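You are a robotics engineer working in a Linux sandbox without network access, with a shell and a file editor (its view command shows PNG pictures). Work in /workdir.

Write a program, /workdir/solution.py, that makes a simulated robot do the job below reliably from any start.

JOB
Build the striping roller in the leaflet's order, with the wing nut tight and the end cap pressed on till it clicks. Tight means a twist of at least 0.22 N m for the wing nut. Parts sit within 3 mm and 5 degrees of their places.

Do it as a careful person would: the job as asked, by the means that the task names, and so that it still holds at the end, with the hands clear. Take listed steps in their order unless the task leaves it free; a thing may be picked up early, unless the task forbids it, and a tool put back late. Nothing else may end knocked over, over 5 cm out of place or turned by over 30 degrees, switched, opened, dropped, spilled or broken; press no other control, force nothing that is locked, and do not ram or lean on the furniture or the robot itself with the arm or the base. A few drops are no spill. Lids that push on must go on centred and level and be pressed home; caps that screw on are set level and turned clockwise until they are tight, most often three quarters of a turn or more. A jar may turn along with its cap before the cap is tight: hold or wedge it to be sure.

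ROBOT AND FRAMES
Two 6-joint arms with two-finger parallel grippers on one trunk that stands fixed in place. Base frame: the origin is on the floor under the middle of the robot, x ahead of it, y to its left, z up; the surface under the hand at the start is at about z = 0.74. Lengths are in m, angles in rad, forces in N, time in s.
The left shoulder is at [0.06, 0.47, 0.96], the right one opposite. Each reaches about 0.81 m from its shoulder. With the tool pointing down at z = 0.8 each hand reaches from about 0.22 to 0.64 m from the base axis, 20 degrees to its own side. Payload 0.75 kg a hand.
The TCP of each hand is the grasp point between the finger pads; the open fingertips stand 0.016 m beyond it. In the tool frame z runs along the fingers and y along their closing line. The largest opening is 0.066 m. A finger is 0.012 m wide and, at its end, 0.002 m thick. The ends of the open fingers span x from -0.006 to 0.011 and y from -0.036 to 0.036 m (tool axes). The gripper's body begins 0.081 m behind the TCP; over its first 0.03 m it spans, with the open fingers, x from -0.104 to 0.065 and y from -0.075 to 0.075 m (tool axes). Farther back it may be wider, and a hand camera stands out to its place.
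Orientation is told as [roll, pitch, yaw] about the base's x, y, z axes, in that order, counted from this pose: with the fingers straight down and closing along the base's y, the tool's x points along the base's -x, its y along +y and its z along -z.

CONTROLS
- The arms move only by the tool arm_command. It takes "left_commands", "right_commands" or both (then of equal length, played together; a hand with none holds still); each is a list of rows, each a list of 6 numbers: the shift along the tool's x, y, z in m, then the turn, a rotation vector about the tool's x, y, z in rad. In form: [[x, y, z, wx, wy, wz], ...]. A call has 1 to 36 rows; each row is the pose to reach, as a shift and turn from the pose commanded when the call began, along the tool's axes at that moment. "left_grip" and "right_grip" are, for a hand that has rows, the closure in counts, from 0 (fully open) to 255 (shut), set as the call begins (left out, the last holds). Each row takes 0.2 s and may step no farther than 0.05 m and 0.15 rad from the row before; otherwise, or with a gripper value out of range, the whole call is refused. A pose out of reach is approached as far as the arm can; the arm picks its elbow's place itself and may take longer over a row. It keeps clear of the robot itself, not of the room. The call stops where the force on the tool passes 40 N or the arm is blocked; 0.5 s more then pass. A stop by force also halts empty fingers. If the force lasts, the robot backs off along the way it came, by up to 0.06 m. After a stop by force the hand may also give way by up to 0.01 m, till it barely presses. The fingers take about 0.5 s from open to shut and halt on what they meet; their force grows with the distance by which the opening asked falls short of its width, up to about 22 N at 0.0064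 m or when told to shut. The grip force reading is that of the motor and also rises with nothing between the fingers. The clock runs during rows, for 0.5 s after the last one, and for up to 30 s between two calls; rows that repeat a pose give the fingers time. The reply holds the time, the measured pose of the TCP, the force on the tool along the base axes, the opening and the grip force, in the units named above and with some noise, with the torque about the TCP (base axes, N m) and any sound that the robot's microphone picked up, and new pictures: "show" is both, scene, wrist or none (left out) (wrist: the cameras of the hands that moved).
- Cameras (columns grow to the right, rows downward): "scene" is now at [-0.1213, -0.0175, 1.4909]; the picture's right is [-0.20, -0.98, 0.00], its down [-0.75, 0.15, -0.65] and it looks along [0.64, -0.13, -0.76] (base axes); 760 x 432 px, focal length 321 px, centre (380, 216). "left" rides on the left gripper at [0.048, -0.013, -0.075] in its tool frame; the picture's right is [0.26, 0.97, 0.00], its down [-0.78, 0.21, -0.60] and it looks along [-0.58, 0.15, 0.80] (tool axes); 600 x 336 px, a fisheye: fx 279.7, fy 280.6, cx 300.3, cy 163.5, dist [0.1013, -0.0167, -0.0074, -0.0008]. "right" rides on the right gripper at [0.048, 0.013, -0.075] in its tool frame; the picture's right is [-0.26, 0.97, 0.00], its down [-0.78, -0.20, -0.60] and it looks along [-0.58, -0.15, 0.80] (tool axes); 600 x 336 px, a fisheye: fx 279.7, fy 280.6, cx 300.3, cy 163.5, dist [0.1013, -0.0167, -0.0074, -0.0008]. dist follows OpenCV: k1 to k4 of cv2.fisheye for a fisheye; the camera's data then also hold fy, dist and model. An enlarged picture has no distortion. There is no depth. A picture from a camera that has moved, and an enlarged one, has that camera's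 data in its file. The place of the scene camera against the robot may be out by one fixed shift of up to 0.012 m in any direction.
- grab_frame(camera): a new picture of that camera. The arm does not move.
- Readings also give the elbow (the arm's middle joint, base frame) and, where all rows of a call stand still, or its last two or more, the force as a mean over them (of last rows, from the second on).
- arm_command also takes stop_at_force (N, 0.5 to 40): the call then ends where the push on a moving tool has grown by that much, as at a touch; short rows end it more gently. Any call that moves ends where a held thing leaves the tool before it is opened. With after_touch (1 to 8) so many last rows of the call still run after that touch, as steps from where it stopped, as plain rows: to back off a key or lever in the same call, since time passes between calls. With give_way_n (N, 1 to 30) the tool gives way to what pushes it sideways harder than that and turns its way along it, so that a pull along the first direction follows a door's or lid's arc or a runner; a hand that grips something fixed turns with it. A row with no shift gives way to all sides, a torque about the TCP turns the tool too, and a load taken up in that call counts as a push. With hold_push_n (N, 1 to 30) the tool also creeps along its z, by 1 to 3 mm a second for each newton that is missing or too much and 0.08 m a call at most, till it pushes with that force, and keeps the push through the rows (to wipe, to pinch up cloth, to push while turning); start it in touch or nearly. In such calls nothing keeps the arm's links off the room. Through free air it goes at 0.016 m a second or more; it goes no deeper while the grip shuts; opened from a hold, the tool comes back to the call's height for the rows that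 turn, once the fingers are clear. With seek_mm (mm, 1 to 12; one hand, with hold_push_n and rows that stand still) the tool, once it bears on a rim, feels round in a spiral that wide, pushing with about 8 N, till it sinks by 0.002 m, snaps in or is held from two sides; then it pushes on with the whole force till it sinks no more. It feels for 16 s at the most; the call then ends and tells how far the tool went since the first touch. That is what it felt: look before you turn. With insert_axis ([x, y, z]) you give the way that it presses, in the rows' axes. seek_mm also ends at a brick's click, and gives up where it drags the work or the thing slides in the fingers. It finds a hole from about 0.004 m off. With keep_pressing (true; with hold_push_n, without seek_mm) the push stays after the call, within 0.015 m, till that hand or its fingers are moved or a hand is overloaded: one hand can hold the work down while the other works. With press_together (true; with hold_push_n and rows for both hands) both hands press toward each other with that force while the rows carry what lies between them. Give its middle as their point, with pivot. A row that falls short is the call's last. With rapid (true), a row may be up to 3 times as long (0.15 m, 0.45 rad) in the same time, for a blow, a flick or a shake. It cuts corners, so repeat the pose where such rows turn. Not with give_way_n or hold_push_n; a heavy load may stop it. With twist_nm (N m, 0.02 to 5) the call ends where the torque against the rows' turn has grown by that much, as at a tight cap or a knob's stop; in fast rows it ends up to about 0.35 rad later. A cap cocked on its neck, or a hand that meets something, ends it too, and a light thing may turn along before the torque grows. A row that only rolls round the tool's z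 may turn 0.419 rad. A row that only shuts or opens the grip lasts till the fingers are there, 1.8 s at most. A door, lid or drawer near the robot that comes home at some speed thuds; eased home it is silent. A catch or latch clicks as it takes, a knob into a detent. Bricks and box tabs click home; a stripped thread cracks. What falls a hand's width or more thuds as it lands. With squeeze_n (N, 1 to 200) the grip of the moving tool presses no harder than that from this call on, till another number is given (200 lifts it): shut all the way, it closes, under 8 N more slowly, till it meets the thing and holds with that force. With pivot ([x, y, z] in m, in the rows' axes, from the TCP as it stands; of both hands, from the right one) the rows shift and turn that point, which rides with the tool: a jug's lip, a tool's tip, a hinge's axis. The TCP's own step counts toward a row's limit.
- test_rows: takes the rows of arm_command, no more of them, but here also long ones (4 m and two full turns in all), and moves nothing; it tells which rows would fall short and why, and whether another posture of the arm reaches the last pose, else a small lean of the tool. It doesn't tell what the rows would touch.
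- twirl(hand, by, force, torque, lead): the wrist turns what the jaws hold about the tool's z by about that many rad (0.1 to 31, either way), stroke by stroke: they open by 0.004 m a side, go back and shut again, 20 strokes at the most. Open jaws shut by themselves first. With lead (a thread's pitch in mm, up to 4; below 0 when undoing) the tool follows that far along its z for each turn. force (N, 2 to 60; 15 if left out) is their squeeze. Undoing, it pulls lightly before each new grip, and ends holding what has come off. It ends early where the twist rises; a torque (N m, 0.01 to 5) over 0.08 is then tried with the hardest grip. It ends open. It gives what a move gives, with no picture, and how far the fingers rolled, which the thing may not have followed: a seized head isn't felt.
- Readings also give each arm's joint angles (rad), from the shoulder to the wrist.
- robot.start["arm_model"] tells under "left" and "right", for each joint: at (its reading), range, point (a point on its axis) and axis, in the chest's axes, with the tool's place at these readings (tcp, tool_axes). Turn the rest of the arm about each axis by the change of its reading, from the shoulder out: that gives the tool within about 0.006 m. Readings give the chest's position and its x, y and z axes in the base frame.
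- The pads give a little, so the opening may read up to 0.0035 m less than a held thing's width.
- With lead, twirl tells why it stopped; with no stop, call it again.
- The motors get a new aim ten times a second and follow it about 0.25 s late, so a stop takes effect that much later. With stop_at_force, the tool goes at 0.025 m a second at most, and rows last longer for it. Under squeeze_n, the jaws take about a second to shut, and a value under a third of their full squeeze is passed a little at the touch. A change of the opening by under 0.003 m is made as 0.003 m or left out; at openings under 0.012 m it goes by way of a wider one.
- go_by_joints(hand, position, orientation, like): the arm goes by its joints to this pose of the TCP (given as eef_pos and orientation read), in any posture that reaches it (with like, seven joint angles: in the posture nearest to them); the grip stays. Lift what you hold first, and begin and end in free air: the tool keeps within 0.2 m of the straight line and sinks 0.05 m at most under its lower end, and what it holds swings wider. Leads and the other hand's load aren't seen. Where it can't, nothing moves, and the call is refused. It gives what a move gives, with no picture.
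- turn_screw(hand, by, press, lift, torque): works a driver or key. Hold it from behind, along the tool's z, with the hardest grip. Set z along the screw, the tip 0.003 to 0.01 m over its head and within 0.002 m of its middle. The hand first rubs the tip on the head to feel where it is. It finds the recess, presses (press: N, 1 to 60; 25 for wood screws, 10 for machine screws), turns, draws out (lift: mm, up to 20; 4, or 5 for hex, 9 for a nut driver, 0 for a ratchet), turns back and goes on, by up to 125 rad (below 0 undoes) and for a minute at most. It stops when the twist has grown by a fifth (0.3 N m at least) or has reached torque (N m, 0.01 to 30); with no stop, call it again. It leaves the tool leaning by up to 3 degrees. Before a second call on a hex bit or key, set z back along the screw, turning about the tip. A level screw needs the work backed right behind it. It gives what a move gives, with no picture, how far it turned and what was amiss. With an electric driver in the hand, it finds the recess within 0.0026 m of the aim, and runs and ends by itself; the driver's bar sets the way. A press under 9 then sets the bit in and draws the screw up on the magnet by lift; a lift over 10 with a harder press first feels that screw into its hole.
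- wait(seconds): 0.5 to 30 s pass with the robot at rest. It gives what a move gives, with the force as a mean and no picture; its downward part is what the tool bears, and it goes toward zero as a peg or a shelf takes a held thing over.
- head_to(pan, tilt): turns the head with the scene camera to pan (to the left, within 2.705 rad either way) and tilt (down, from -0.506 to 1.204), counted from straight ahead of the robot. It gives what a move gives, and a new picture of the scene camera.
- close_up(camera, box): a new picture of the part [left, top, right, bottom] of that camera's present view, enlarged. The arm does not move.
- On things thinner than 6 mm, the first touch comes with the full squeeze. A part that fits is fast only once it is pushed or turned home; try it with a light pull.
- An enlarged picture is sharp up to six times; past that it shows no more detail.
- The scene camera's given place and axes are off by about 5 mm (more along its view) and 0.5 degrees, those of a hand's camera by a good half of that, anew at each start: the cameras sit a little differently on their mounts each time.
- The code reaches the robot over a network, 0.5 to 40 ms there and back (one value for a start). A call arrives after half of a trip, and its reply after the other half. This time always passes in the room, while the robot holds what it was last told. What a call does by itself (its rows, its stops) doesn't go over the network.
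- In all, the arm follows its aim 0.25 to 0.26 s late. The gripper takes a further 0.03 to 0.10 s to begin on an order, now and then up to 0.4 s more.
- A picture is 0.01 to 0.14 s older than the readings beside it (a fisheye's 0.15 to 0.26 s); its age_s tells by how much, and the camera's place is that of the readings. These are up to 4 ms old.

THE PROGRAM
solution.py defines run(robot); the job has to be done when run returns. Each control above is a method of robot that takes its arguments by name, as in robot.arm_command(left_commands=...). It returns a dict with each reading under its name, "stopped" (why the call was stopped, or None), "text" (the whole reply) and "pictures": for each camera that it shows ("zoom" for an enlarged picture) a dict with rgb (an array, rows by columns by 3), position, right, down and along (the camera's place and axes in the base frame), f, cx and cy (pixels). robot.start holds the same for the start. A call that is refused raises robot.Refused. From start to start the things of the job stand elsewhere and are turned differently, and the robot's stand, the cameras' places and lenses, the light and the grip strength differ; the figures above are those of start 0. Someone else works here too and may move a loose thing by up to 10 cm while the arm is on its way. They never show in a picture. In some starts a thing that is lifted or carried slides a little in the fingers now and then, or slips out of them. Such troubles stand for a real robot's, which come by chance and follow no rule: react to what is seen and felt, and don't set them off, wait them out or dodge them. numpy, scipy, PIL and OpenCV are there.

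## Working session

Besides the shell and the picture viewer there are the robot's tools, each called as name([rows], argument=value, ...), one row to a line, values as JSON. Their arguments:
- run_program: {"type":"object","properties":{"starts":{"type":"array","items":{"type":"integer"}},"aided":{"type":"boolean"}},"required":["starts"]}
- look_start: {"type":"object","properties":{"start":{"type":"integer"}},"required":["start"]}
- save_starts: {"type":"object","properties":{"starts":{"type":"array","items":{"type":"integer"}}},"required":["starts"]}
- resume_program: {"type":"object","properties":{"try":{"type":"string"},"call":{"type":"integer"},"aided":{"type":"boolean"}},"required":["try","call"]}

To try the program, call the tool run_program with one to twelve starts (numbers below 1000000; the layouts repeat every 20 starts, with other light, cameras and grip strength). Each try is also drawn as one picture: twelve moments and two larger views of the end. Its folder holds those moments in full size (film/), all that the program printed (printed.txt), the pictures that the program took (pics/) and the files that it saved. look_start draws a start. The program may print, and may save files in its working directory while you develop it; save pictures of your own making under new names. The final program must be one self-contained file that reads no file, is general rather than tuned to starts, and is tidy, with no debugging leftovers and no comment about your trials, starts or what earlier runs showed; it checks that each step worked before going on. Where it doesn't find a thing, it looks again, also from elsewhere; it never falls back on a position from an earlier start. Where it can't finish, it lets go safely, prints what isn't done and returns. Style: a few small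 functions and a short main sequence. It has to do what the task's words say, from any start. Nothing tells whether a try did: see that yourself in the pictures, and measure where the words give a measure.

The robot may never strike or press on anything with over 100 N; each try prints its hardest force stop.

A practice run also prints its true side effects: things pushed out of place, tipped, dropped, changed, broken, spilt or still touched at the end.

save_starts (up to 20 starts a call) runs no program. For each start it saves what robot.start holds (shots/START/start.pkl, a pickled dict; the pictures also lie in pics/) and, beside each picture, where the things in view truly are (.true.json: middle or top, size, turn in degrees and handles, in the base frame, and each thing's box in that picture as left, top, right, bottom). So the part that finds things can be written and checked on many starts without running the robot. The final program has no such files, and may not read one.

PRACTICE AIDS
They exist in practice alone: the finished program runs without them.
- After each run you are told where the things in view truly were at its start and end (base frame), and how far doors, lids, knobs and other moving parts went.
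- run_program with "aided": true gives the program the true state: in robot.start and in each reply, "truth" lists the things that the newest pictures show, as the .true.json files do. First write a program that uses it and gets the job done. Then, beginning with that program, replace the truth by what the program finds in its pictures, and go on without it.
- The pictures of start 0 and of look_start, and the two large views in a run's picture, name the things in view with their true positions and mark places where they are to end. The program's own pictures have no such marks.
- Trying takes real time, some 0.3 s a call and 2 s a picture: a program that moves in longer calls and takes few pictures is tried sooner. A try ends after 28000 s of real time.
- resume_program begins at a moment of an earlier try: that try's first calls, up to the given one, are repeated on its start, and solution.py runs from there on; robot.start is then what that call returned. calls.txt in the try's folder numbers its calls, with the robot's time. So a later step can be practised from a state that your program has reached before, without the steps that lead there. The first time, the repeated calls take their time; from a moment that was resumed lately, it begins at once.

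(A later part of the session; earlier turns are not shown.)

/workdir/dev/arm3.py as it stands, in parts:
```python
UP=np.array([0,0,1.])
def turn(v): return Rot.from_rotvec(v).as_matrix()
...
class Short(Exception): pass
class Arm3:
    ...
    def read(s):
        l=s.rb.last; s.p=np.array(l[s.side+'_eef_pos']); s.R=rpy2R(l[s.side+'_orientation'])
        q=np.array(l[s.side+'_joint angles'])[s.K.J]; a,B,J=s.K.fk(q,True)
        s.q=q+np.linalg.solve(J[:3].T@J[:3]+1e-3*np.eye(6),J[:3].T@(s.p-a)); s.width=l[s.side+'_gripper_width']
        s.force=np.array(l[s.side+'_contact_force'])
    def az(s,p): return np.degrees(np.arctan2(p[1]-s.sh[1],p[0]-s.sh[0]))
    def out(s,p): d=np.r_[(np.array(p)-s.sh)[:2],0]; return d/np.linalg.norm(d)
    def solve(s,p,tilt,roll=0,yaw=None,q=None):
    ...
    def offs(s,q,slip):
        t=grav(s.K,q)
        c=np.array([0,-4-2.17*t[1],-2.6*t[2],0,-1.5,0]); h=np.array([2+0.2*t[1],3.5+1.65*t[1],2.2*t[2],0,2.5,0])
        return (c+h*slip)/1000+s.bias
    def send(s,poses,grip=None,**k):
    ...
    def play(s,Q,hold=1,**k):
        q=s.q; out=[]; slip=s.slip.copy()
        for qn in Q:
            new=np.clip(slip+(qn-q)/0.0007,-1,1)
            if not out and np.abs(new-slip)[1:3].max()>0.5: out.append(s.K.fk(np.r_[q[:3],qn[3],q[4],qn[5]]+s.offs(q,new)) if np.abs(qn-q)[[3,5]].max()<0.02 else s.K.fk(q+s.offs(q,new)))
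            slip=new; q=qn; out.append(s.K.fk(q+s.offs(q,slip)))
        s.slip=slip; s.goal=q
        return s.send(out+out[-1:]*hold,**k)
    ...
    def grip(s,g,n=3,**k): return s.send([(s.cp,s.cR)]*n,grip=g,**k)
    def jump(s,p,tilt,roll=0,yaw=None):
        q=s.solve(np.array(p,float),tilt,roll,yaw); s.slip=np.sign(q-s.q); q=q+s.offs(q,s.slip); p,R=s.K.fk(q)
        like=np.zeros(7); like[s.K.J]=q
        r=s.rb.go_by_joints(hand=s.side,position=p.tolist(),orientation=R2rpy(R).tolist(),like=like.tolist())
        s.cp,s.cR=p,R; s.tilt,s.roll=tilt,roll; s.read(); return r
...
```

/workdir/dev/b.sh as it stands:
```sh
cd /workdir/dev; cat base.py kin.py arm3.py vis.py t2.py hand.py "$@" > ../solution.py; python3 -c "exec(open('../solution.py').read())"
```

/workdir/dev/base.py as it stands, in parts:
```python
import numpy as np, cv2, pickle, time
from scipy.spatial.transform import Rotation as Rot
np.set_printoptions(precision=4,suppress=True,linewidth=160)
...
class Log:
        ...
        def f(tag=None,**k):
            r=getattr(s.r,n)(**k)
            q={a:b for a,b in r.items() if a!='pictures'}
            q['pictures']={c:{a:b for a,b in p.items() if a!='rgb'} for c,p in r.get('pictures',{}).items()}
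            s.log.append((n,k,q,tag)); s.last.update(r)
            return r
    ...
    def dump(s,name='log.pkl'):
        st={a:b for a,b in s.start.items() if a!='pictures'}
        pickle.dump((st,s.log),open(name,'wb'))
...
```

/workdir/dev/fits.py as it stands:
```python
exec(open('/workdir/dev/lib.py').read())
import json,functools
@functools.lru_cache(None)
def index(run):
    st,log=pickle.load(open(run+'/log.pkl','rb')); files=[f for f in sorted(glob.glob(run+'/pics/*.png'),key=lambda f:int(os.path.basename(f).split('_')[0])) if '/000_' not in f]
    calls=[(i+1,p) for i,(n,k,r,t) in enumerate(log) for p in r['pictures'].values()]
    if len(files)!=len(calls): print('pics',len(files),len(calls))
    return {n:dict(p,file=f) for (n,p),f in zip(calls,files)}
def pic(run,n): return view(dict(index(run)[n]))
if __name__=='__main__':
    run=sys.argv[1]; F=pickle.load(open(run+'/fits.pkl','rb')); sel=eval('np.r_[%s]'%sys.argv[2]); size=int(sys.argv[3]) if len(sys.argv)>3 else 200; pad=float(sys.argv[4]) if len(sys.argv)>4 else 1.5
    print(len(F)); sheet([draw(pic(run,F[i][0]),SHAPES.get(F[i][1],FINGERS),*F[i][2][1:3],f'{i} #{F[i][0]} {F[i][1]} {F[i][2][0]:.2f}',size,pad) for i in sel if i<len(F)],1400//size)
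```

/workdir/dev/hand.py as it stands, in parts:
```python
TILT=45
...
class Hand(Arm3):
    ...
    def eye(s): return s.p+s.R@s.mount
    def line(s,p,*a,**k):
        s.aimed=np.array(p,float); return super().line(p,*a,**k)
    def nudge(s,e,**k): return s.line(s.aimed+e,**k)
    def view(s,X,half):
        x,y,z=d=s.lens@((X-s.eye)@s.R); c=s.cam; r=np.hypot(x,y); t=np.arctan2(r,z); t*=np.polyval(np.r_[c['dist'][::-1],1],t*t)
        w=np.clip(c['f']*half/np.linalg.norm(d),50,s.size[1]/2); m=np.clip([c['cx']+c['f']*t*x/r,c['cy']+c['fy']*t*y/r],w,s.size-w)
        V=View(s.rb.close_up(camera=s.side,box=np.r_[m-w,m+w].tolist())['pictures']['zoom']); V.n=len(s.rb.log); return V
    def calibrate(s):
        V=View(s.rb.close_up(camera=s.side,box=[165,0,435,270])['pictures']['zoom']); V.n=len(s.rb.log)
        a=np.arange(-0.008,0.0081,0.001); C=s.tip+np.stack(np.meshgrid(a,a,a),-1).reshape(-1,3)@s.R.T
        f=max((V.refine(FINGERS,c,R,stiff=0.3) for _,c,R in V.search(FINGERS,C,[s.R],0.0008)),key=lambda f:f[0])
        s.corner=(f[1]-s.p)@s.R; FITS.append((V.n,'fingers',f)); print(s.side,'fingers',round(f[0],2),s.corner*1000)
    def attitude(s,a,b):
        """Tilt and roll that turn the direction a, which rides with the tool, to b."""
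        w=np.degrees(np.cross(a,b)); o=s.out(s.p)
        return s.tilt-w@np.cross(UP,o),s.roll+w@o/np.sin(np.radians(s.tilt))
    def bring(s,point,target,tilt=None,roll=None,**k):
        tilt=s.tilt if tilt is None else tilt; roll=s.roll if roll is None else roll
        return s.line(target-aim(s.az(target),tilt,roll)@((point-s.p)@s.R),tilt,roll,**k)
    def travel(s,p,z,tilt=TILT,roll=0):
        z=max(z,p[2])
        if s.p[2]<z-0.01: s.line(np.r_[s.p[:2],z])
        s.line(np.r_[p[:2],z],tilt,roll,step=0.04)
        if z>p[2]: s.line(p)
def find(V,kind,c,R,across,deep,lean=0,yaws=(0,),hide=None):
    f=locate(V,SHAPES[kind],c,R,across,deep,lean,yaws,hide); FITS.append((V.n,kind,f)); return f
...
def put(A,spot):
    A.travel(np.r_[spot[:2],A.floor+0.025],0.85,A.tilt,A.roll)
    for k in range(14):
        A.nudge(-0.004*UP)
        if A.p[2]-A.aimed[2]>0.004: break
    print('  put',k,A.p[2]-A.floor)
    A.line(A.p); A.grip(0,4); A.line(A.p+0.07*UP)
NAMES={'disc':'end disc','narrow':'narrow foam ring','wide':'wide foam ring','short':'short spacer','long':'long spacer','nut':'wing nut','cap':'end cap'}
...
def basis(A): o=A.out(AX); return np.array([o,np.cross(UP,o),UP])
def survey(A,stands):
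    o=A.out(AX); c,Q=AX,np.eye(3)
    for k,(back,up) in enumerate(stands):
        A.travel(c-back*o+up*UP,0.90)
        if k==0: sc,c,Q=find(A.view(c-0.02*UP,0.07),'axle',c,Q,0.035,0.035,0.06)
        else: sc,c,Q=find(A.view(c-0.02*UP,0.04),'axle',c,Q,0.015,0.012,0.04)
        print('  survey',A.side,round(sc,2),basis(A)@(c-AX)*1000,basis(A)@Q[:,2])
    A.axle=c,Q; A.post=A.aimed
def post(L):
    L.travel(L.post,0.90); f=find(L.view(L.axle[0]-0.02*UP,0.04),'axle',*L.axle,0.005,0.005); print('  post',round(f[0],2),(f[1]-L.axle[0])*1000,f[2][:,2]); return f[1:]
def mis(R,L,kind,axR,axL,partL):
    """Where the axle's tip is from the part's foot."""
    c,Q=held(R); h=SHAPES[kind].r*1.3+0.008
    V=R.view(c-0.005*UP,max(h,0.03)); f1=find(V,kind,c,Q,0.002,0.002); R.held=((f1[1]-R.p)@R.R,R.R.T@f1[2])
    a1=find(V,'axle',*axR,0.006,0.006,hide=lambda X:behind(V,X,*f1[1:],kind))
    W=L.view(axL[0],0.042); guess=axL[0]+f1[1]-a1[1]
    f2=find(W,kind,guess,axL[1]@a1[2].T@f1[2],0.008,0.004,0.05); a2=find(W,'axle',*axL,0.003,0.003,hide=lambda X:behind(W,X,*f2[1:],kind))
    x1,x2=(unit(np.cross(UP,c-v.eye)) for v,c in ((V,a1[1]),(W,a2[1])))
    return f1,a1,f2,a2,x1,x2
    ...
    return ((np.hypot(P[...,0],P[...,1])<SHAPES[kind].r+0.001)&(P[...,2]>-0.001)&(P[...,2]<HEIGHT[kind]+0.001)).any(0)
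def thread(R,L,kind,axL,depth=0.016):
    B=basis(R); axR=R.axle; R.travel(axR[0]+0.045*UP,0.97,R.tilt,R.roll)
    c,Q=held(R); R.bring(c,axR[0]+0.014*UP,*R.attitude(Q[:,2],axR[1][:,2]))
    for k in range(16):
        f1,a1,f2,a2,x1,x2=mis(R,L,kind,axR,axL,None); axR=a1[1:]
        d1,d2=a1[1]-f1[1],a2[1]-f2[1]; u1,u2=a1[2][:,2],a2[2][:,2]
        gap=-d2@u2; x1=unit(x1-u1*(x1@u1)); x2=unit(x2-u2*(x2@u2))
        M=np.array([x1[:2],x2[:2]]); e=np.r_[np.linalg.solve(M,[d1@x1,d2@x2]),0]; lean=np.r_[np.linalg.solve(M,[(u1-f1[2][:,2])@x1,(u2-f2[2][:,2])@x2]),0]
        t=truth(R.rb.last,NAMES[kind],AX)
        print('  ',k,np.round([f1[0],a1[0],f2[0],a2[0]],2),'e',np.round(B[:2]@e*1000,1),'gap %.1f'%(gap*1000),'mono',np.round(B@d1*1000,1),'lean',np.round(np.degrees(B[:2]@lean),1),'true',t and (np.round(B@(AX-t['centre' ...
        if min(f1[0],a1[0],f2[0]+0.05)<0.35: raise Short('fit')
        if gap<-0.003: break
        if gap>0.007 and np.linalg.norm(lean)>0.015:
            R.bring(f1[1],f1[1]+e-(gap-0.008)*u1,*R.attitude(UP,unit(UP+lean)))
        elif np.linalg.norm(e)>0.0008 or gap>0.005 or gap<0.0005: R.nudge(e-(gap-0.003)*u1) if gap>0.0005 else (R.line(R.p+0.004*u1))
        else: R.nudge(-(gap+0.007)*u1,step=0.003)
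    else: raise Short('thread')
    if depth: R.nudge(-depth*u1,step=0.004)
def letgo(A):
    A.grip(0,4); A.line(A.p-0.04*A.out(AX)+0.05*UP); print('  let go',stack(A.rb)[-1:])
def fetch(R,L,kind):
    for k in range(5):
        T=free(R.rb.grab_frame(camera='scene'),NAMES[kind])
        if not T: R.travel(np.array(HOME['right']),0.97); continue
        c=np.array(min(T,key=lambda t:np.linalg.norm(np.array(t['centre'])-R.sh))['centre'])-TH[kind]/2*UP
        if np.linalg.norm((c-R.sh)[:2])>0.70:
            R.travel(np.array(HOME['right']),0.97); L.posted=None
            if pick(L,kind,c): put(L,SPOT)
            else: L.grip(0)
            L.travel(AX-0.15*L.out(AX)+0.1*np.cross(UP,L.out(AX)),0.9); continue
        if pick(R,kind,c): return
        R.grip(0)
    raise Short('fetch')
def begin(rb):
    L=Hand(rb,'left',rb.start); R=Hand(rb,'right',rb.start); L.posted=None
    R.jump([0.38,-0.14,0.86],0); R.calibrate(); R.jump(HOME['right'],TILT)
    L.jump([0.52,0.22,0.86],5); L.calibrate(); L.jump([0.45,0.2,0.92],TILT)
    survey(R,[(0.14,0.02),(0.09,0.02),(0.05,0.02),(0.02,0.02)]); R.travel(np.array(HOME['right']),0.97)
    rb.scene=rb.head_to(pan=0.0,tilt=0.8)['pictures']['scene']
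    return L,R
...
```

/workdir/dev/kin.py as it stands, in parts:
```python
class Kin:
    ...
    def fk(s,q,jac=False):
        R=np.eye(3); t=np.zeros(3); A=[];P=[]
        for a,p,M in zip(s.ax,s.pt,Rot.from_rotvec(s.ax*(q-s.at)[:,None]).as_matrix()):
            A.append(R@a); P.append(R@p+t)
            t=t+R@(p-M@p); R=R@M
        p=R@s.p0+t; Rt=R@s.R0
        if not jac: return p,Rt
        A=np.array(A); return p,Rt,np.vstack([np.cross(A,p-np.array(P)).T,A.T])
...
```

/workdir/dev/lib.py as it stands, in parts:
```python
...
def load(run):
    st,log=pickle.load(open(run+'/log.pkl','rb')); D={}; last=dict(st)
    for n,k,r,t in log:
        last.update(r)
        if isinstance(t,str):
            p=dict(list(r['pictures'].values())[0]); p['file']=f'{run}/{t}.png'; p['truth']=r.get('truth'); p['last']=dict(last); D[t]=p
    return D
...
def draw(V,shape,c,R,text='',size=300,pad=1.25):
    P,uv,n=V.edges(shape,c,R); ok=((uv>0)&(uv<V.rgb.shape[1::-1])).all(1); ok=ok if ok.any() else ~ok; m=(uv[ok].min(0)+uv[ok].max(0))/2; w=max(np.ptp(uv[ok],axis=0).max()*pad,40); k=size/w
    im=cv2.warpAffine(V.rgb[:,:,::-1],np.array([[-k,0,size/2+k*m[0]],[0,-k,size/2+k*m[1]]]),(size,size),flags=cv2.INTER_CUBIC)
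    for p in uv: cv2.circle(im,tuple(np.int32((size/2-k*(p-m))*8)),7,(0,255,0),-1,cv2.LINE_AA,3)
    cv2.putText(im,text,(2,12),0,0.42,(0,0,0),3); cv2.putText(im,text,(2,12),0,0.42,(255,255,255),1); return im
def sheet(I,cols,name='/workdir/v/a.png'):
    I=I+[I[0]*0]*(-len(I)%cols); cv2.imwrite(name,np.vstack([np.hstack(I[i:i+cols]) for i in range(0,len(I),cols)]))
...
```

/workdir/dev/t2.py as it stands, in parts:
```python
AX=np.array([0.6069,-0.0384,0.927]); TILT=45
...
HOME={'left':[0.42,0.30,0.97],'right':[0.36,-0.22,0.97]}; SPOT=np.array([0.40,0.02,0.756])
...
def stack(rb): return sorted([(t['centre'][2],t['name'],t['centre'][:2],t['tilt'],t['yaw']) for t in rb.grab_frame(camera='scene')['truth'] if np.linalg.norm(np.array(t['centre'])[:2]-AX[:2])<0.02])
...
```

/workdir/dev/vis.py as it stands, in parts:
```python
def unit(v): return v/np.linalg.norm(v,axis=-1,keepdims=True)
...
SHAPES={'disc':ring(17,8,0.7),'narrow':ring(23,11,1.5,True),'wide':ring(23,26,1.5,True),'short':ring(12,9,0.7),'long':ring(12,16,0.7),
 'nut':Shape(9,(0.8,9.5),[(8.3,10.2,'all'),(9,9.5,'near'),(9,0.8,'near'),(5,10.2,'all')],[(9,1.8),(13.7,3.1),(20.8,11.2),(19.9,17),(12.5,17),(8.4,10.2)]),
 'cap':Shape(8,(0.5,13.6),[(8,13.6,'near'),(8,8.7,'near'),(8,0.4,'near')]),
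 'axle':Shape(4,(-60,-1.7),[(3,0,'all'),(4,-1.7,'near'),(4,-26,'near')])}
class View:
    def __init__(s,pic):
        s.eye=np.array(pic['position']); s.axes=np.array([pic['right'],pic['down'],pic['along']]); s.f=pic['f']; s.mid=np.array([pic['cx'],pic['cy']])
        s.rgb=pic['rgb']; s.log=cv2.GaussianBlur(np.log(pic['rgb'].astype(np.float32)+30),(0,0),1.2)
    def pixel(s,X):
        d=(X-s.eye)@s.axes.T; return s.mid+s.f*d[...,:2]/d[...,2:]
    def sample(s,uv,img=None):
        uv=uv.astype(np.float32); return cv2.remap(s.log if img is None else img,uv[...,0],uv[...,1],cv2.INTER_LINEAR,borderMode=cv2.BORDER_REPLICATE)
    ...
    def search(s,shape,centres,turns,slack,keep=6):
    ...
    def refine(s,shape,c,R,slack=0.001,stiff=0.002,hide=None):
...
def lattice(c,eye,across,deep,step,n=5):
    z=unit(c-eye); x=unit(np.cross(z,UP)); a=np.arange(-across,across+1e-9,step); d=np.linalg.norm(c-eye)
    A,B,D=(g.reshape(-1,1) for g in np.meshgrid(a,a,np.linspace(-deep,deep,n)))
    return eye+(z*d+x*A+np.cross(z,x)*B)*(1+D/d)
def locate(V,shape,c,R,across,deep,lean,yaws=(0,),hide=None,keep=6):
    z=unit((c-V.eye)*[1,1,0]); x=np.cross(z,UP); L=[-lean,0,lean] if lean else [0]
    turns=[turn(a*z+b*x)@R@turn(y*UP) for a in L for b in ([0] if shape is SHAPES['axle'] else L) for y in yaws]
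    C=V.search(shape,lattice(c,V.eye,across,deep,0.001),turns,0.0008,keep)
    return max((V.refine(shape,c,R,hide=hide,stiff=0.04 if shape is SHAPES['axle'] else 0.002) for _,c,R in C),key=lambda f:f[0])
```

```bash
cd /workdir; python3 - <<'E'
s=open('dev/hand.py').read()
s=s.replace("    def nudge(s,e,**k)",'''    def play(s,Q,hold=1,planar=False,**k):
        q=s.q; out=[]; slip=s.slip.copy()
        for qn in Q:
            new=np.clip(slip+(qn-q)/0.0007,-1,1)
            if not out and np.abs(new-slip)[1:3].max()>0.5: out.append(q+s.offs(q,new))
            slip=new; q=qn; out.append(q+s.offs(q,slip))
        if planar:
            slip[0]=s.slip[0]
            for q in out: q[[0,3,5]]=s.qc[[0,3,5]]
        s.slip=slip; s.qc=out[-1]
        return s.send([s.K.fk(q) for q in out+out[-1:]*hold],**k)
    def swing(s,p,tol=0.0005):
        for i in range(12):
            e=np.radians(s.az(p)-s.az(s.p))*s.K.ax[0][2]; d=np.sign(e)
            if abs(e)*np.linalg.norm((p-s.sh)[:2])<tol: break
            s.qc[0]+=d*max(0.6*abs(e),0.0006)+(d-s.slip[0])*0.0012; s.slip[0]=d
            s.send([s.K.fk(s.qc)])
    def settle(s,p,tol=0.0007,high=0.002):
        o=s.out(p); aim_=p.copy(); n=len(s.rb.log)
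        for i in range(8):
            e=p-s.p
            if abs(e@o)<tol and abs(e[2])<high: break
            if i: aim_+=0.4*(o*(e@o)+UP*e[2])
            q=s.solve(aim_,s.tilt,s.roll,q=s.q)
            s.play([s.solve(aim_+h*UP,s.tilt,s.roll,q=q) for h in (0.004,0.002,0.0006)]+[q],planar=True)
        s.swing(p); s.aimed=aim_; return len(s.rb.log)-n
    def nudge(s,e,**k)''')
a=s.index('def survey('); b=s.index('def post(')
s=s[:a]+'''def survey(A,stands):
    o=A.out(AX); c,Q=AX,np.eye(3)
    for k,(back,up) in enumerate(stands):
        A.travel(c-back*o+up*UP,0.90)
        if k==0: sc,c,Q=find(A.view(c-0.02*UP,0.07),'axle',c,Q,0.035,0.035,np.arange(-0.15,0.16,0.03))
        else: sc,c,Q=find(A.view(c-0.02*UP,0.04),'axle',c,Q,0.015,0.015,0.04)
        print('  survey',A.side,round(sc,2),basis(A)@(c-AX)*1000,basis(A)@Q[:,2])
    A.axle=c,Q; A.post=A.aimed
'''+s[b:]
s=s.replace("guess,axL[1]@a1[2].T@f1[2],0.008,0.004,0.05)","guess,axL[1]@a1[2].T@f1[2],0.004,0.004,0.05)")
a=s.index("        if gap<-0.003: break"); b=s.index("def letgo")
s=s[:a]+'''        if gap<-0.003: break
        if gap>0.007 and np.linalg.norm(lean)>0.02: R.bring(f1[1],f1[1]+e-(gap-0.008)*u1,*R.attitude(UP,unit(UP+lean)))
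        elif gap>0.007 or gap<0.0005 or np.linalg.norm(e)>0.003: print('     settle',R.settle(R.p+e-(gap-0.003)*u1))
        else:
            g=R.p+e-(gap-0.003)*u1; n=R.settle(g); a=B@(R.p-g); R.nudge(-0.011*u1,step=0.003,planar=True); print('     peck',n,a*1000,B@(R.p-g)*1000)
    else: raise Short('thread')
    if depth: R.nudge(-depth*u1,step=0.004)
'''+s[b:]
s=s.replace("def thread(R,L,kind,axL,depth=0.016)","def thread(R,L,kind,axL,depth=0.010)")
s=s.replace("    A.line(A.p); A.grip(0,4)","    A.line(A.p); A.grip(0,4)")
s=s.replace("L.calibrate(); L.jump([0.45,0.2,0.92],TILT)","L.calibrate(); L.jump([0.45,0.2,0.92],TILT); survey(L,[(0.15,0.02),(0.15,0.04)])")
s=s.replace("            L.travel(AX-0.15*L.out(AX)+0.1*np.cross(UP,L.out(AX)),0.9); continue","            L.travel(L.post,0.9); continue")
s=s.replace("        if not T: R.travel(np.array(HOME['right']),0.97); continue","        if not T: R.travel(np.array(HOME['right']),0.97); L.travel(np.array([0.42,0.44,1.0]),0.97); continue")
s+='''def checkpoint(name,*a):
    pickle.dump(a,open(name+'.ck','wb')); print('CHECKPOINT',name,len(a[0].rb.log))
'''
open('dev/hand.py','w').write(s)
s=open('dev/vis.py').read()
s=s.replace("L=[-lean,0,lean] if lean else [0]","L=lean if np.ndim(lean) else [-lean,0,lean] if lean else [0]")
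s=s.replace("lattice(c,V.eye,across,deep,0.001)","lattice(c,V.eye,across,deep,0.001,9 if deep>0.02 and shape is SHAPES['axle'] else 5)")
open('dev/vis.py','w').write(s)
E
cat > dev/e12.py <<'E'
def main(rb):
    L,R=begin(rb)
    for kind in 'disc narrow short narrow long wide long narrow short narrow disc'.split():
        print(kind); fetch(R,L,kind); thread(R,L,kind,post(L)); letgo(R)
    R.travel(np.array(HOME['right']),0.97); checkpoint('stack',L,R); print(stack(rb))
E
sed -i 's/^def run(robot):\n    rb=Log(robot)//' dev/hand.py; sh dev/b.sh e12.py
```

```text
(no output)
```

run_program(starts=[1,2], aided=true)

```text
start 1: the program ran to its end; ended at 747 s after 684 calls; force stops 0; side effects: striper narrow3 is still touched; picture: runs/022_start1/film.png
truly, at the start (base frame, m): end disc middle [0.541, 0.181, 0.756], turned -135.0 degrees; narrow foam ring middle [0.658, 0.191, 0.757], turned -135.0 degrees; short spacer middle [0.59, 0.23, 0.756], turned -135.0 degrees; narrow foam ring middle [0.714, 0.248, 0.757], turned -135.0 degrees; long spacer middle [0.336, -0.025, 0.76], turned -135.0 degrees; wide foam ring middle [0.318, -0.148, 0.765], turned -135.0 degrees; long spacer middle [0.29, -0.071, 0.76], turned -135.0 degrees; narrow foam ring middle [0.375, -0.092, 0.757], turned -135.0 degrees; short spacer middle [0.636, 0.276, 0.756], turned -135.0 degrees; narrow foam ring middle [0.689, 0.329, 0.757], turned -135.0 degrees; end disc middle [0.385, 0.025, 0.756], turned -135.0 degrees; wing nut middle [0.488, 0.127, 0.76], turned -135.0 degrees; end cap middle [0.431, 0.071, 0.76], turned -135.0 degrees; roller frame middle [0.541, -0.102, 0.84], turned -135.0 degrees; roller parts board middle [0.544, 0.021,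 0.789], turned -135.0 degrees
truly, at the end (base frame, m): end disc middle [0.541, 0.18, 0.756], turned -135.0 degrees; narrow foam ring middle [0.604, -0.038, 0.797], turned -180.0 degrees; short spacer middle [0.604, -0.038, 0.787], turned 165.0 degrees; narrow foam ring middle [0.604, -0.038, 0.866], turned 169.0 degrees; long spacer middle [0.604, -0.038, 0.811], turned -170.0 degrees; wide foam ring middle [0.604, -0.038, 0.831], turned -166.0 degrees; long spacer middle [0.604, -0.038, 0.852], turned -167.0 degrees; narrow foam ring middle [0.604, -0.038, 0.777], turned -160.0 degrees; short spacer middle [0.603, -0.038, 0.876], turned 171.0 degrees; narrow foam ring middle [0.603, -0.038, 0.935], turned 165.0 degrees; end disc middle [0.604, -0.038, 0.768], turned 150.0 degrees; wing nut middle [0.488, 0.127, 0.76], turned -135.0 degrees; end cap middle [0.431, 0.071, 0.76], turned -135.0 degrees; roller frame middle [0.541, -0.103, 0.84], turned -135.0 degrees; roller parts board middle [0.545, 0.021, 0.789], turned -135.0 degrees; striping roller leaflet middle [1.005, 0.007, 0.873], turned -145.0 degrees
'narrow foam ring', [0.604, -0.038], 0, 169.0)]
short
  far left short 0.75 [ 6.7947 13.6344 -8.7237] [0.0686 0.0282 0.9972]
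  near 0.77 [-0.4905  4.5613 30.8011] [0.0682 0.0424 0.9968]
  near 0.75 [-0.1786 -2.2102 13.1173] [0.066  0.0351 0.9972]
  near 0.75 [-0.4655 -0.4881  0.2729] [0.0645 0.0319 0.9974]
  held 0.82 0.0215 [-0.2456  0.6566  2.3598] [0.0653 0.0435 0.9969] ([0.637, 0.277, 0.807], 0, -134.0)
  put 7 -0.0011999999999999789
  far right short 0.71 [ 10.5636 -12.906    5.4134] [ 0.0715 -0.0676  0.9951]
  near 0.76 [-3.9487 -8.2415 32.3365] [ 0.0708 -0.0736  0.9948]
  near 0.73 [-0.7517  0.5188 13.4918] [ 0.0667 -0.07    0.9953]
  near 0.74 [-0.6161  1.3882  1.019 ] [ 0.0658 -0.0697  0.9954]
  held 0.8 0.0228 [-0.4673  0.1197  0.5721] [ 0.0652 -0.0672  0.9956] ([0.395, -0.001, 0.804], 0, -168.0)
  post 0.82 [-0.9777  0.239  -0.0084] [0.0487 0.0447 0.9978]
   0 [0.68 0.82 0.39 0.73] e [-1.  -0.3] gap 13.5 mono [ -0.7   1.4 -14. ] lean [ 1.1 -0.4] true (array([  0.6,  -2.3, -13.5]), 1)
   1 [0.66 0.81 0.48 0.75] e [ 0.1 -0.9] gap 6.3 mono [ 0.4 -0.1 -7. ] lean [-0.9  0.1] true (array([ 2. , -2.1, -6.5]), 1)
     peck 7 [-0.4184  0.4997 -1.1385] [  0.4366   1.0988 -10.2385]
   2 [0.7  0.76 0.34 0.64] e [-0.8 -0.6] gap -6.8 mono [ 0.7 -1.7  5.9] lean [ 1.5 -0.4] true (array([ 1.4, -2.9,  6.5]), 2)
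  let go [(0.876, 'short spacer', [0.604, -0.038], 0, 171.0)]
narrow
  far left narrow 0.77 [ 5.9579 12.7852 -8.4825] [0.0632 0.0425 0.9971]
  near 0.75 [-1.1416  8.093  31.5396] [0.0643 0.0515 0.9966]
  near 0.73 [-0.3175 -0.8278 13.5306] [0.0643 0.0502 0.9967]
  near 0.71 [ 0.0839 -2.7845  0.5602] [0.0648 0.0501 0.9966]
  held 0.84 0.0449 [0.3633 0.4407 0.0141] [0.0623 0.0514 0.9967] ([0.689, 0.329, 0.807], 0, -135.0)
  put 7 -0.0009000000000000119
  far right narrow 0.77 [ 10.7159 -13.3045   5.6629] [ 0.0669 -0.0716  0.9952]
  near 0.75 [-3.2939 -9.1682 32.9105] [ 0.0672 -0.0693  0.9953]
  near 0.74 [-1.3043 -0.2322 12.7761] [ 0.0667 -0.0707  0.9953]
  near 0.72 [-1.1395  1.5046  0.3214] [ 0.064  -0.0702  0.9955]
  held 0.76 0.0442 [-0.1307 -0.1521  0.838 ] [ 0.0647 -0.0682  0.9956] ([0.399, 0.001, 0.809], 0, -176.0)
  post 0.66 [-0.0278 -0.35   -0.124 ] [0.0481 0.043  0.9979]
   0 [0.72 0.82 0.57 0.69] e [-1.  -0.1] gap 12.2 mono [ -0.2   1.3 -13.1] lean [-0.2 -0.1] true (array([  1.2,  -1.5, -12.5]), 0)
     settle 9
   1 [0.72 0.75 0.26 0.53] e [ 1.1 -0.8] gap -12.7 mono [ 1.7 -1.6  4.8] lean [ 5.  -1.5] true (array([ 2.8, -2.7, -2.5]), 1)
SHORT fit

start 2: the program ran to its end; ended at 52 s after 45 calls; force stops 0; side effects: striper disc1 is still touched; picture: runs/022_start2/film.png
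truly, at the start (base frame, m): end disc middle [0.541, 0.18, 0.756], turned -135.0 degrees; narrow foam ring middle [0.658, 0.191, 0.757], turned -135.0 degrees; short spacer middle [0.59, 0.23, 0.756], turned -135.0 degrees; narrow foam ring middle [0.714, 0.247, 0.757], turned -135.0 degrees; long spacer middle [0.336, -0.025, 0.76], turned -135.0 degrees; wide foam ring middle [0.318, -0.148, 0.765], turned -135.0 degrees; long spacer middle [0.29, -0.071, 0.76], turned -135.0 degrees; narrow foam ring middle [0.375, -0.092, 0.757], turned -135.0 degrees; short spacer middle [0.636, 0.276, 0.756], turned -135.0 degrees; narrow foam ring middle [0.689, 0.329, 0.757], turned -135.0 degrees; end disc middle [0.385, 0.025, 0.756], turned -135.0 degrees; wing nut middle [0.488, 0.127, 0.76], turned -135.0 degrees; end cap middle [0.431, 0.071, 0.76], turned -135.0 degrees; roller frame middle [0.541, -0.103, 0.84], turned -135.0 degrees; roller parts board middle [0.544, 0.021, 0.789], turned -135.0 degrees
truly, at the end (base frame, m): end disc middle [0.541, 0.18, 0.756], turned -135.0 degrees; narrow foam ring middle [0.658, 0.191, 0.757], turned -135.0 degrees; short spacer middle [0.59, 0.23, 0.756], turned -135.0 degrees; narrow foam ring middle [0.714, 0.247, 0.757], turned -135.0 degrees; long spacer middle [0.336, -0.025, 0.76], turned -135.0 degrees; wide foam ring middle [0.318, -0.148, 0.765], turned -135.0 degrees; long spacer middle [0.29, -0.071, 0.76], turned -135.0 degrees; narrow foam ring middle [0.375, -0.092, 0.757], turned -135.0 degrees; short spacer middle [0.636, 0.276, 0.756], turned -135.0 degrees; narrow foam ring middle [0.689, 0.329, 0.757], turned -135.0 degrees; end disc middle [0.603, -0.034, 0.931], turned -151.0 degrees; wing nut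 middle [0.488, 0.127, 0.76], turned -135.0 degrees; end cap middle [0.431, 0.071, 0.76], turned -135.0 degrees; roller frame middle [0.542, -0.102, 0.84], turned -135.0 degrees; roller parts board middle [0.544, 0.021, 0.789], turned -135.0 degrees; striping roller leaflet middle [0.959, -0.01, 0.873], turned -138.0 degrees
right fingers 0.74 [11.2864  4.6604 12.0572]
left fingers 0.85 [ 6.7139 -1.632  15.236 ]
  survey left 0.75 [ 4.3861 -0.2135 -5.0483] [0.001  0.0008 1.    ]
  survey left 0.85 [-1.9078 -0.0398 -3.3403] [0.0047 0.0023 1.    ]
  survey right 0.81 [ -2.9767  13.4183 -11.1201] [0.0075 0.0467 0.9989]
  survey right 0.61 [ -5.7099  11.0108 -18.6177] [0.0097 0.052  0.9986]
  survey right 0.77 [ -5.7921   8.9845 -31.0321] [0.0118 0.0524 0.9986]
  survey right 0.77 [ -5.9608   8.4027 -30.0801] [0.0133 0.0535 0.9985]
disc
  far right disc 0.61 [-14.2598  -7.3721  -4.4184] [-0.0064  0.0761  0.9971]
  near 0.72 [-4.7177  5.5189 35.778 ] [-0.0145  0.0511  0.9986]
  near 0.73 [-1.4142 -3.2262 13.8661] [-0.0129  0.0507  0.9986]
  near 0.71 [-2.1572  0.3432  0.5317] [-0.0117  0.0485  0.9988]
  held 0.72 0.0322 [1.1555 0.1475 1.0536] [-0.0091  0.0452  0.9989] ([0.386, 0.025, 0.807], 1, -135.0)
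  post 0.82 [ 3.224  -2.5614 -1.0686] [ 0.007  -0.0019  1.    ]
   0 [0.75 0.61 0.16 0.52] e [-1.3 -6.3] gap 23.7 mono [ -1.1  -7.3 -18.5] lean [ 3.  -0.4] true (array([ 0.3, -5.9, -0. ]), 3)
SHORT fit
```

```bash
cd /workdir; grep -v -e near -e far -e held -e post runs/022_start1/printed.txt | sed 's/true (array/T/' | cut -c1-150| head -64; python3 dev/fits.py runs/022_start1 "-8:0" 230 1.8; mv v/a.png v/b.png;  python3 dev/fits.py runs/022_start2 "0:9,14:18" 230 1.8; python3 -c "
import cv2,numpy as np
cv2.imwrite('v/a.png',np.vstack([cv2.imread('v/b.png'),cv2.imread('v/a.png')]))"
```

```text
right fingers 0.84 [ 7.1005 -2.5878 14.6603]
left fingers 0.85 [ 3.9278  1.2901 18.0408]
  survey left 0.79 [  5.2953  20.8886 -15.7276] [-0.0009  0.0542  0.9985]
  survey left 0.83 [  3.5942  19.4692 -12.9626] [0.0023 0.0627 0.998 ]
  survey right 0.75 [ -0.2895 -23.6291   3.7195] [-0.0058 -0.1166  0.9932]
  survey right 0.82 [  0.0172 -16.824    7.035 ] [-0.0078 -0.1175  0.993 ]
  survey right 0.88 [ -1.4471 -12.0473   5.7648] [-0.0092 -0.1192  0.9928]
  survey right 0.81 [-3.3246 -8.4816  5.9002] [-0.0068 -0.1227  0.9924]
disc
   0 [0.67 0.79 0.58 0.69] e [-2.2 -0.9] gap 13.2 mono [ -1.6   0.7 -14. ] lean [-0.4 -0.1] T([ -0.8,  -2.4, -14. ]), 0)
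     settle 4
   1 [0.63 0.72 0.58 0.66] e [ 0.4 -1.4] gap 2.2 mono [ 1.7 -1.3 -4.3] lean [-0.2 -0.2] T([ 2. , -2.1, -3. ]), 0)
     peck 3 [-0.4442 -0.3115 -1.6919] [ -0.3945  -0.7329 -13.5919]
   2 [0.59 0.86 0.57 0.61] e [0.3 0.1] gap -9.1 mono [ 0.7 -1.2  9.5] lean [-0.5 -0.1] T([ 1.9, -0.7, 10. ]), 0)
  let go [(0.768, 'end disc', [0.605, -0.039], 0, 149.0)]
narrow
   0 [0.71 0.77 0.56 0.69] e [ 0.4 -1.2] gap 11.8 mono [  1.    0.1 -12. ] lean [-0.7 -0.1] T([  2. ,  -2.1, -11.5]), 1)
     settle 2
   1 [0.7  0.71 0.53 0.61] e [-0.5 -0.4] gap 3.0 mono [ 0.8 -0.4 -2.6] lean [-0.8 -0.1] T([ 2. , -2.1, -1.5]), 1)
     peck 0 [0.4985 0.3848 0.0439] [  0.1679   0.7731 -12.5561]
   2 [0.7  0.76 0.47 0.46] e [-0.  -0.8] gap -10.4 mono [ 1.2 -2.5 10. ] lean [-1.   0.1] T([ 2. , -2.1, 11.5]), 1)
  let go [(0.777, 'narrow foam ring', [0.605, -0.039], 0, -161.0)]
short
  put 6 0.0027000000000000357
   0 [0.67 0.8  0.44 0.68] e [-1.5 -1.4] gap 14.1 mono [ -0.9   0.3 -14.9] lean [ 0.4 -0.3] T([  0.6,  -2.3, -14.5]), 0)
     settle 12
   1 [0.66 0.76 0.47 0.66] e [ 0.2 -2.6] gap -0.8 mono [ 0.8 -2.6 -1.2] lean [ 0.3 -0.4] T([ 1.4, -2.9, -0.5]), 1)
     settle 9
   2 [0.69 0.75 0.49 0.7 ] e [0.2 1.7] gap 2.8 mono [ 1.5  1.5 -0.6] lean [-0.3  0. ] T([ 2.5,  0.1, -0.5]), 1)
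     peck 9 [-0.819   0.1587 -0.8813] [ -1.4428   0.014  -12.2813]
   3 [0.66 0.85 0.32 0.54] e [0.5 0.1] gap -12.4 mono [ 0.8 -1.4 12. ] lean [ 3.7 -1. ] T([ 3.4, -1.9, 12.5]), 1)
   >> 182 ['heard: thud']
  let go [(0.787, 'short spacer', [0.605, -0.04], 0, 164.0)]
narrow
  put 7 -0.0019000000000000128
   0 [0.72 0.81 0.56 0.73] e [-2.1 -0.3] gap 12.4 mono [ -1.1   1.1 -13.4] lean [-0.4 -0.2] T([ -0.2,  -1.7, -13.5]), 1)
     settle 5
   1 [0.71 0.84 0.55 0.66] e [ 0.6 -1.6] gap 1.1 mono [ 1.8 -1.8 -1.1] lean [-1.  -0.2] T([ 2.8, -2.7,  0.5]), 1)
     peck 3 [-0.79    0.5061 -4.4736] [ -0.1828   0.7912 -12.6736]
   2 [0.71 0.78 0.5  0.55] e [-0.2 -0.4] gap -10.2 mono [ 1.3 -2.   9.7] lean [-1.   0.3] T([ 2. , -2.1, 10.5]), 1)
  let go [(0.797, 'narrow foam ring', [0.605, -0.039], 0, 180.0)]
long
   0 [0.64 0.8  0.48 0.7 ] e [-1.6 -0.8] gap 12.7 mono [ -0.8   0.7 -13.7] lean [ 0.1 -0.4] T([  0.6,  -2.3, -14. ]), 0)
     settle 4
   1 [0.61 0.79 0.49 0.65] e [ 0.2 -1.7] gap 5.2 mono [ 1.1 -1.3 -4.2] lean [-0.4 -0.4] T([ 2. , -2.1, -2. ]), 0)
     peck 5 [-0.8552  0.4663 -2.329 ] [ -0.9834   0.9496 -13.529 ]
   2 [0.63 0.77 0.42 0.62] e [ 1.1 -0.7] gap -18.1 mono [ 2.  -2.4 12.5] lean [-0.3  0.4] T([ 2.8, -2.7, 14. ]), 0)
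  let go [(0.811, 'long spacer', [0.604, -0.039], 0, -170.0)]
wide
   0 [0.75 0.74 0.55 0.7 ] e [-1.2  0. ] gap 12.7 mono [ -0.9   1.6 -13.1] lean [-0.6  0.2] T([  1.9,  -0.7, -12. ]), 1)
     settle 4
   1 [0.75 0.64 0.56 0.71] e [ 0.6 -0.7] gap 0.4 mono [ 1.7 -0.9 -0.6] lean [-0.8 -0.2] T([ 2.6, -1.3,  0. ]), 1)
     settle 6
   2 [0.75 0.6  0.56 0.7 ] e [-0.3 -1.5] gap 0.0 mono [ 0.7 -1.8  0.6] lean [-0.7 -0.2] T([ 1.2, -1.5, -3. ]), 1)
     settle 5
   3 [0.74 0.65 0.54 0.7 ] e [0.3 0.5] gap 2.7 mono [ 1.4  0.6 -3.3] lean [-0.7 -0. ] T([ 2.5,  0.1, -2. ]), 1)
     peck 0 [-0.2715 -0.438  -0.3423] [  0.121   -0.7477 -13.6423]
   4 [0.75 0.66 0.57 0.67] e [-0.7  0.6] gap -10.6 mono [ 0.7 -1.   9.8] lean [-0.6 -0.1] T([ 1.7,  0.7, 11. ]), 1)
  let go [(0.832, 'wide foam ring', [0.605, -0.039], 0, -167.0)]
long
   0 [0.63 0.83 0.49 0.7 ] e [-1.8  0.9] gap 13.1 mono [ -0.9   2.4 -13.8] lean [-0.1 -0.3] T([  0.5,  -0.9, -14. ]), 0)
     settle 7
   1 [0.64 0.77 0.51 0.7 ] e [ 1.  -1.9] gap 2.3 mono [ 2.  -1.8 -3. ] lean [-0.3 -0.3] T([ 2.8, -2.7, -2. ]), 1)
     peck 7 [ 0.0062  0.4621 -2.0615] [  0.0104  -0.1782 -14.3615]
258
18
```

View /workdir/v/a.png

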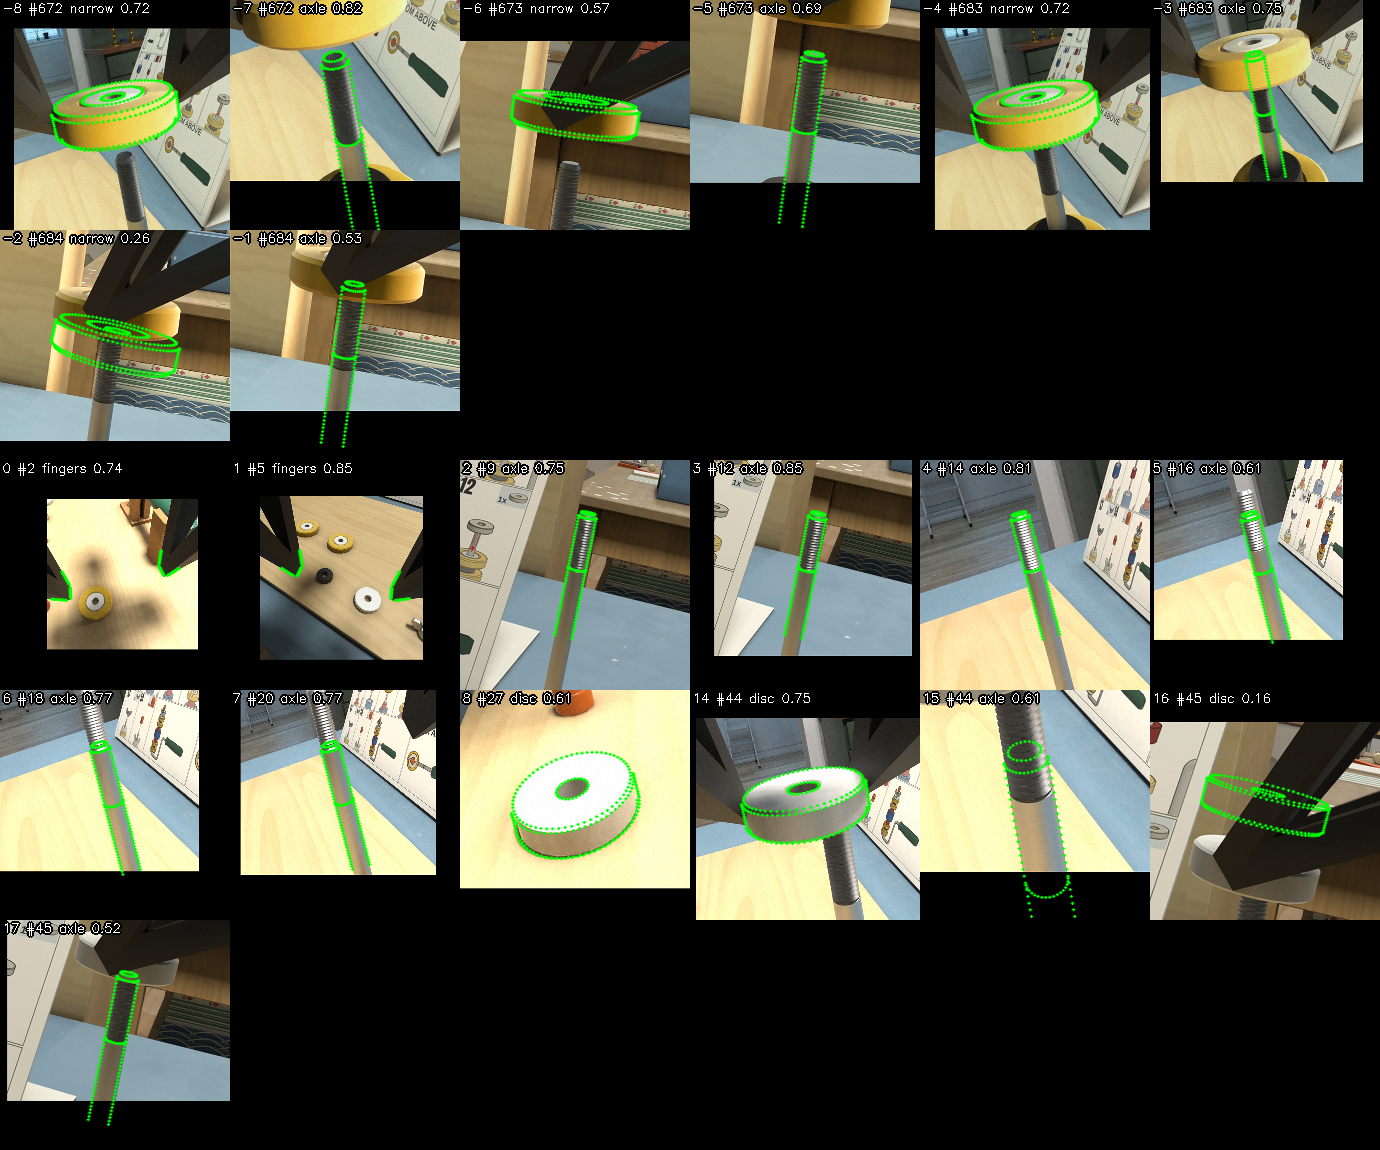

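```bash
cd /workdir; cat >> dev/vis.py <<'E'
def ripple(V,c,R):
    """Where along a rod the thread lies (shift of the tip), and how strongly it shows."""
    eye=(V.eye-c)@R; a=np.arctan2(eye[1],eye[0])+np.linspace(-0.7,0.7,7)[:,None]; z=np.arange(-0.07,0.04,0.0002)
    P=np.stack(np.broadcast_arrays(0.004*np.cos(a),0.004*np.sin(a),z),-1)
    g=V.sample(V.pixel(c+P@R.T),V.fine).mean(0); g=g-ndi.gaussian_filter1d(g,4)
    A=np.abs(ndi.gaussian_filter1d(g*np.exp(2j*np.pi*z/0.00125),6)); A=A/(A+0.3*A.max())
    k=np.r_[np.full(40,-1.),np.ones(122),np.full(40,-1.)]; m=np.correlate(A-0.3,k,'valid')/len(k); i=m.argmax()
    return z[i+162]+0.0017,m[i]
def find_axle(V,c,R,across,deep,leans,hide=None):
    ax=SHAPES['axle']; z=unit((c-V.eye)*[1,1,0]); out=[]
    for _,c,Q in V.search(ax,lattice(c,V.eye,across,deep,0.001,9),[turn(a*z)@R for a in leans],0.0008):
        _,c,Q=V.refine(ax,c,Q,stiff=0.04); dz,m=ripple(V,c,Q)
        sc,c,Q=V.refine(ax,c+dz*Q[:,2],Q,stiff=0.04); out.append((sc+m,c,Q,sc,m))
    return max(out,key=lambda f:f[0])
E
sed -i 's/^from scipy.spatial/from scipy import ndimage as ndi\nfrom scipy.spatial/' dev/base.py
sed -i "s/s.log=cv2.GaussianBlur(np.log(pic\['rgb'\].astype(np.float32)+30),(0,0),1.2)/s.fine=np.log(pic['rgb'].astype(np.float32)+30); s.log=cv2.GaussianBlur(s.fine,(0,0),1.2); s.fine=s.fine.mean(2)/" dev/vis.py
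cat > /tmp/t.py <<'E'
__name__='x'
exec(open('/workdir/dev/fits.py').read())
AX=np.array([0.6069,-0.0384,0.927]); I=[]
L=[pic('runs/022_start2',n) for n in (9,12,14,16,18,20)]+[pic('runs/020_start1',n) for n in (8,10,12,14)]+[view(load(f'runs/016_start{i}')['r_axle']) for i in range(10)]
for V in L:
    t=time.time(); f=find_axle(V,AX,np.eye(3),0.035,0.035,np.arange(-0.15,0.16,0.03)); print(np.round([f[3],f[4],time.time()-t],2),(f[1]-AX)*1000,f[2][:,2])
    I.append(draw(V,SHAPES['axle'],f[1],f[2],'%.2f %.2f'%f[3:],200,1.4))
sheet(I,7)
E
python3 /tmp/t.py
```

```text
[0.71 0.27 0.75] [-2.3539  1.0089 -3.7913] [-0.0023 -0.0034  1.    ]
[0.86 0.31 0.64] [-1.3205  1.1867 -3.375 ] [ 0.0071 -0.0032  1.    ]
[0.73 0.29 0.69] [ -9.4824   9.4754 -12.6531] [-0.0252  0.0375  0.999 ]
[0.7  0.32 0.63] [-9.847   6.818  -8.2544] [-0.0242  0.048   0.9986]
[0.73 0.31 0.59] [-9.2234  5.5931 -6.9012] [-0.0263  0.0454  0.9986]
[0.72 0.31 0.64] [-8.6408  5.3264 -6.101 ] [-0.0228  0.0509  0.9984]
[0.78 0.29 0.63] [ 14.3927 -18.5011   3.7318] [ 0.069  -0.0944  0.9931]
[0.64 0.27 0.59] [21.0127 -1.7463  0.9157] [ 0.0834 -0.0896  0.9925]
[0.85 0.32 0.62] [  3.7622 -10.8799   5.5146] [ 0.0714 -0.097   0.9927]
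[0.82 0.31 0.63] [ 2.4619 -9.3801  5.4438] [ 0.0749 -0.0967  0.9925]
[0.77 0.3  0.52] [  1.7376 -11.9852  -3.7145] [ 0.0685 -0.0855  0.994 ]
[0.86 0.31 0.54] [ 4.7922 -9.9332  3.217 ] [ 0.0696 -0.1     0.9926]
[0.85 0.27 0.58] [-10.7329   1.2286  -7.2525] [-0.0193  0.0494  0.9986]
[0.83 0.28 0.56] [ -3.404    4.0919 -11.4179] [-0.0546  0.0993  0.9936]
[0.89 0.28 0.62] [-7.2677  7.7039 -9.3301] [-0.0702  0.124   0.9898]
[0.84 0.28 0.64] [-1.7776 -2.4927  1.9021] [-0.0028  0.0126  0.9999]
[0.83 0.3  0.71] [ 2.2022 -0.7327  1.4368] [ 0.0381 -0.0497  0.998 ]
[0.87 0.3  0.61] [-2.6661  1.5213 -0.2113] [0.0079 0.0006 1.    ]
[0.79 0.3  0.66] [ 4.7776 -7.9256 -2.8535] [ 0.0316 -0.029   0.9991]
[0.83 0.27 0.66] [-3.8289 -8.6734  3.7947] [ 0.0211 -0.0207  0.9996]
```

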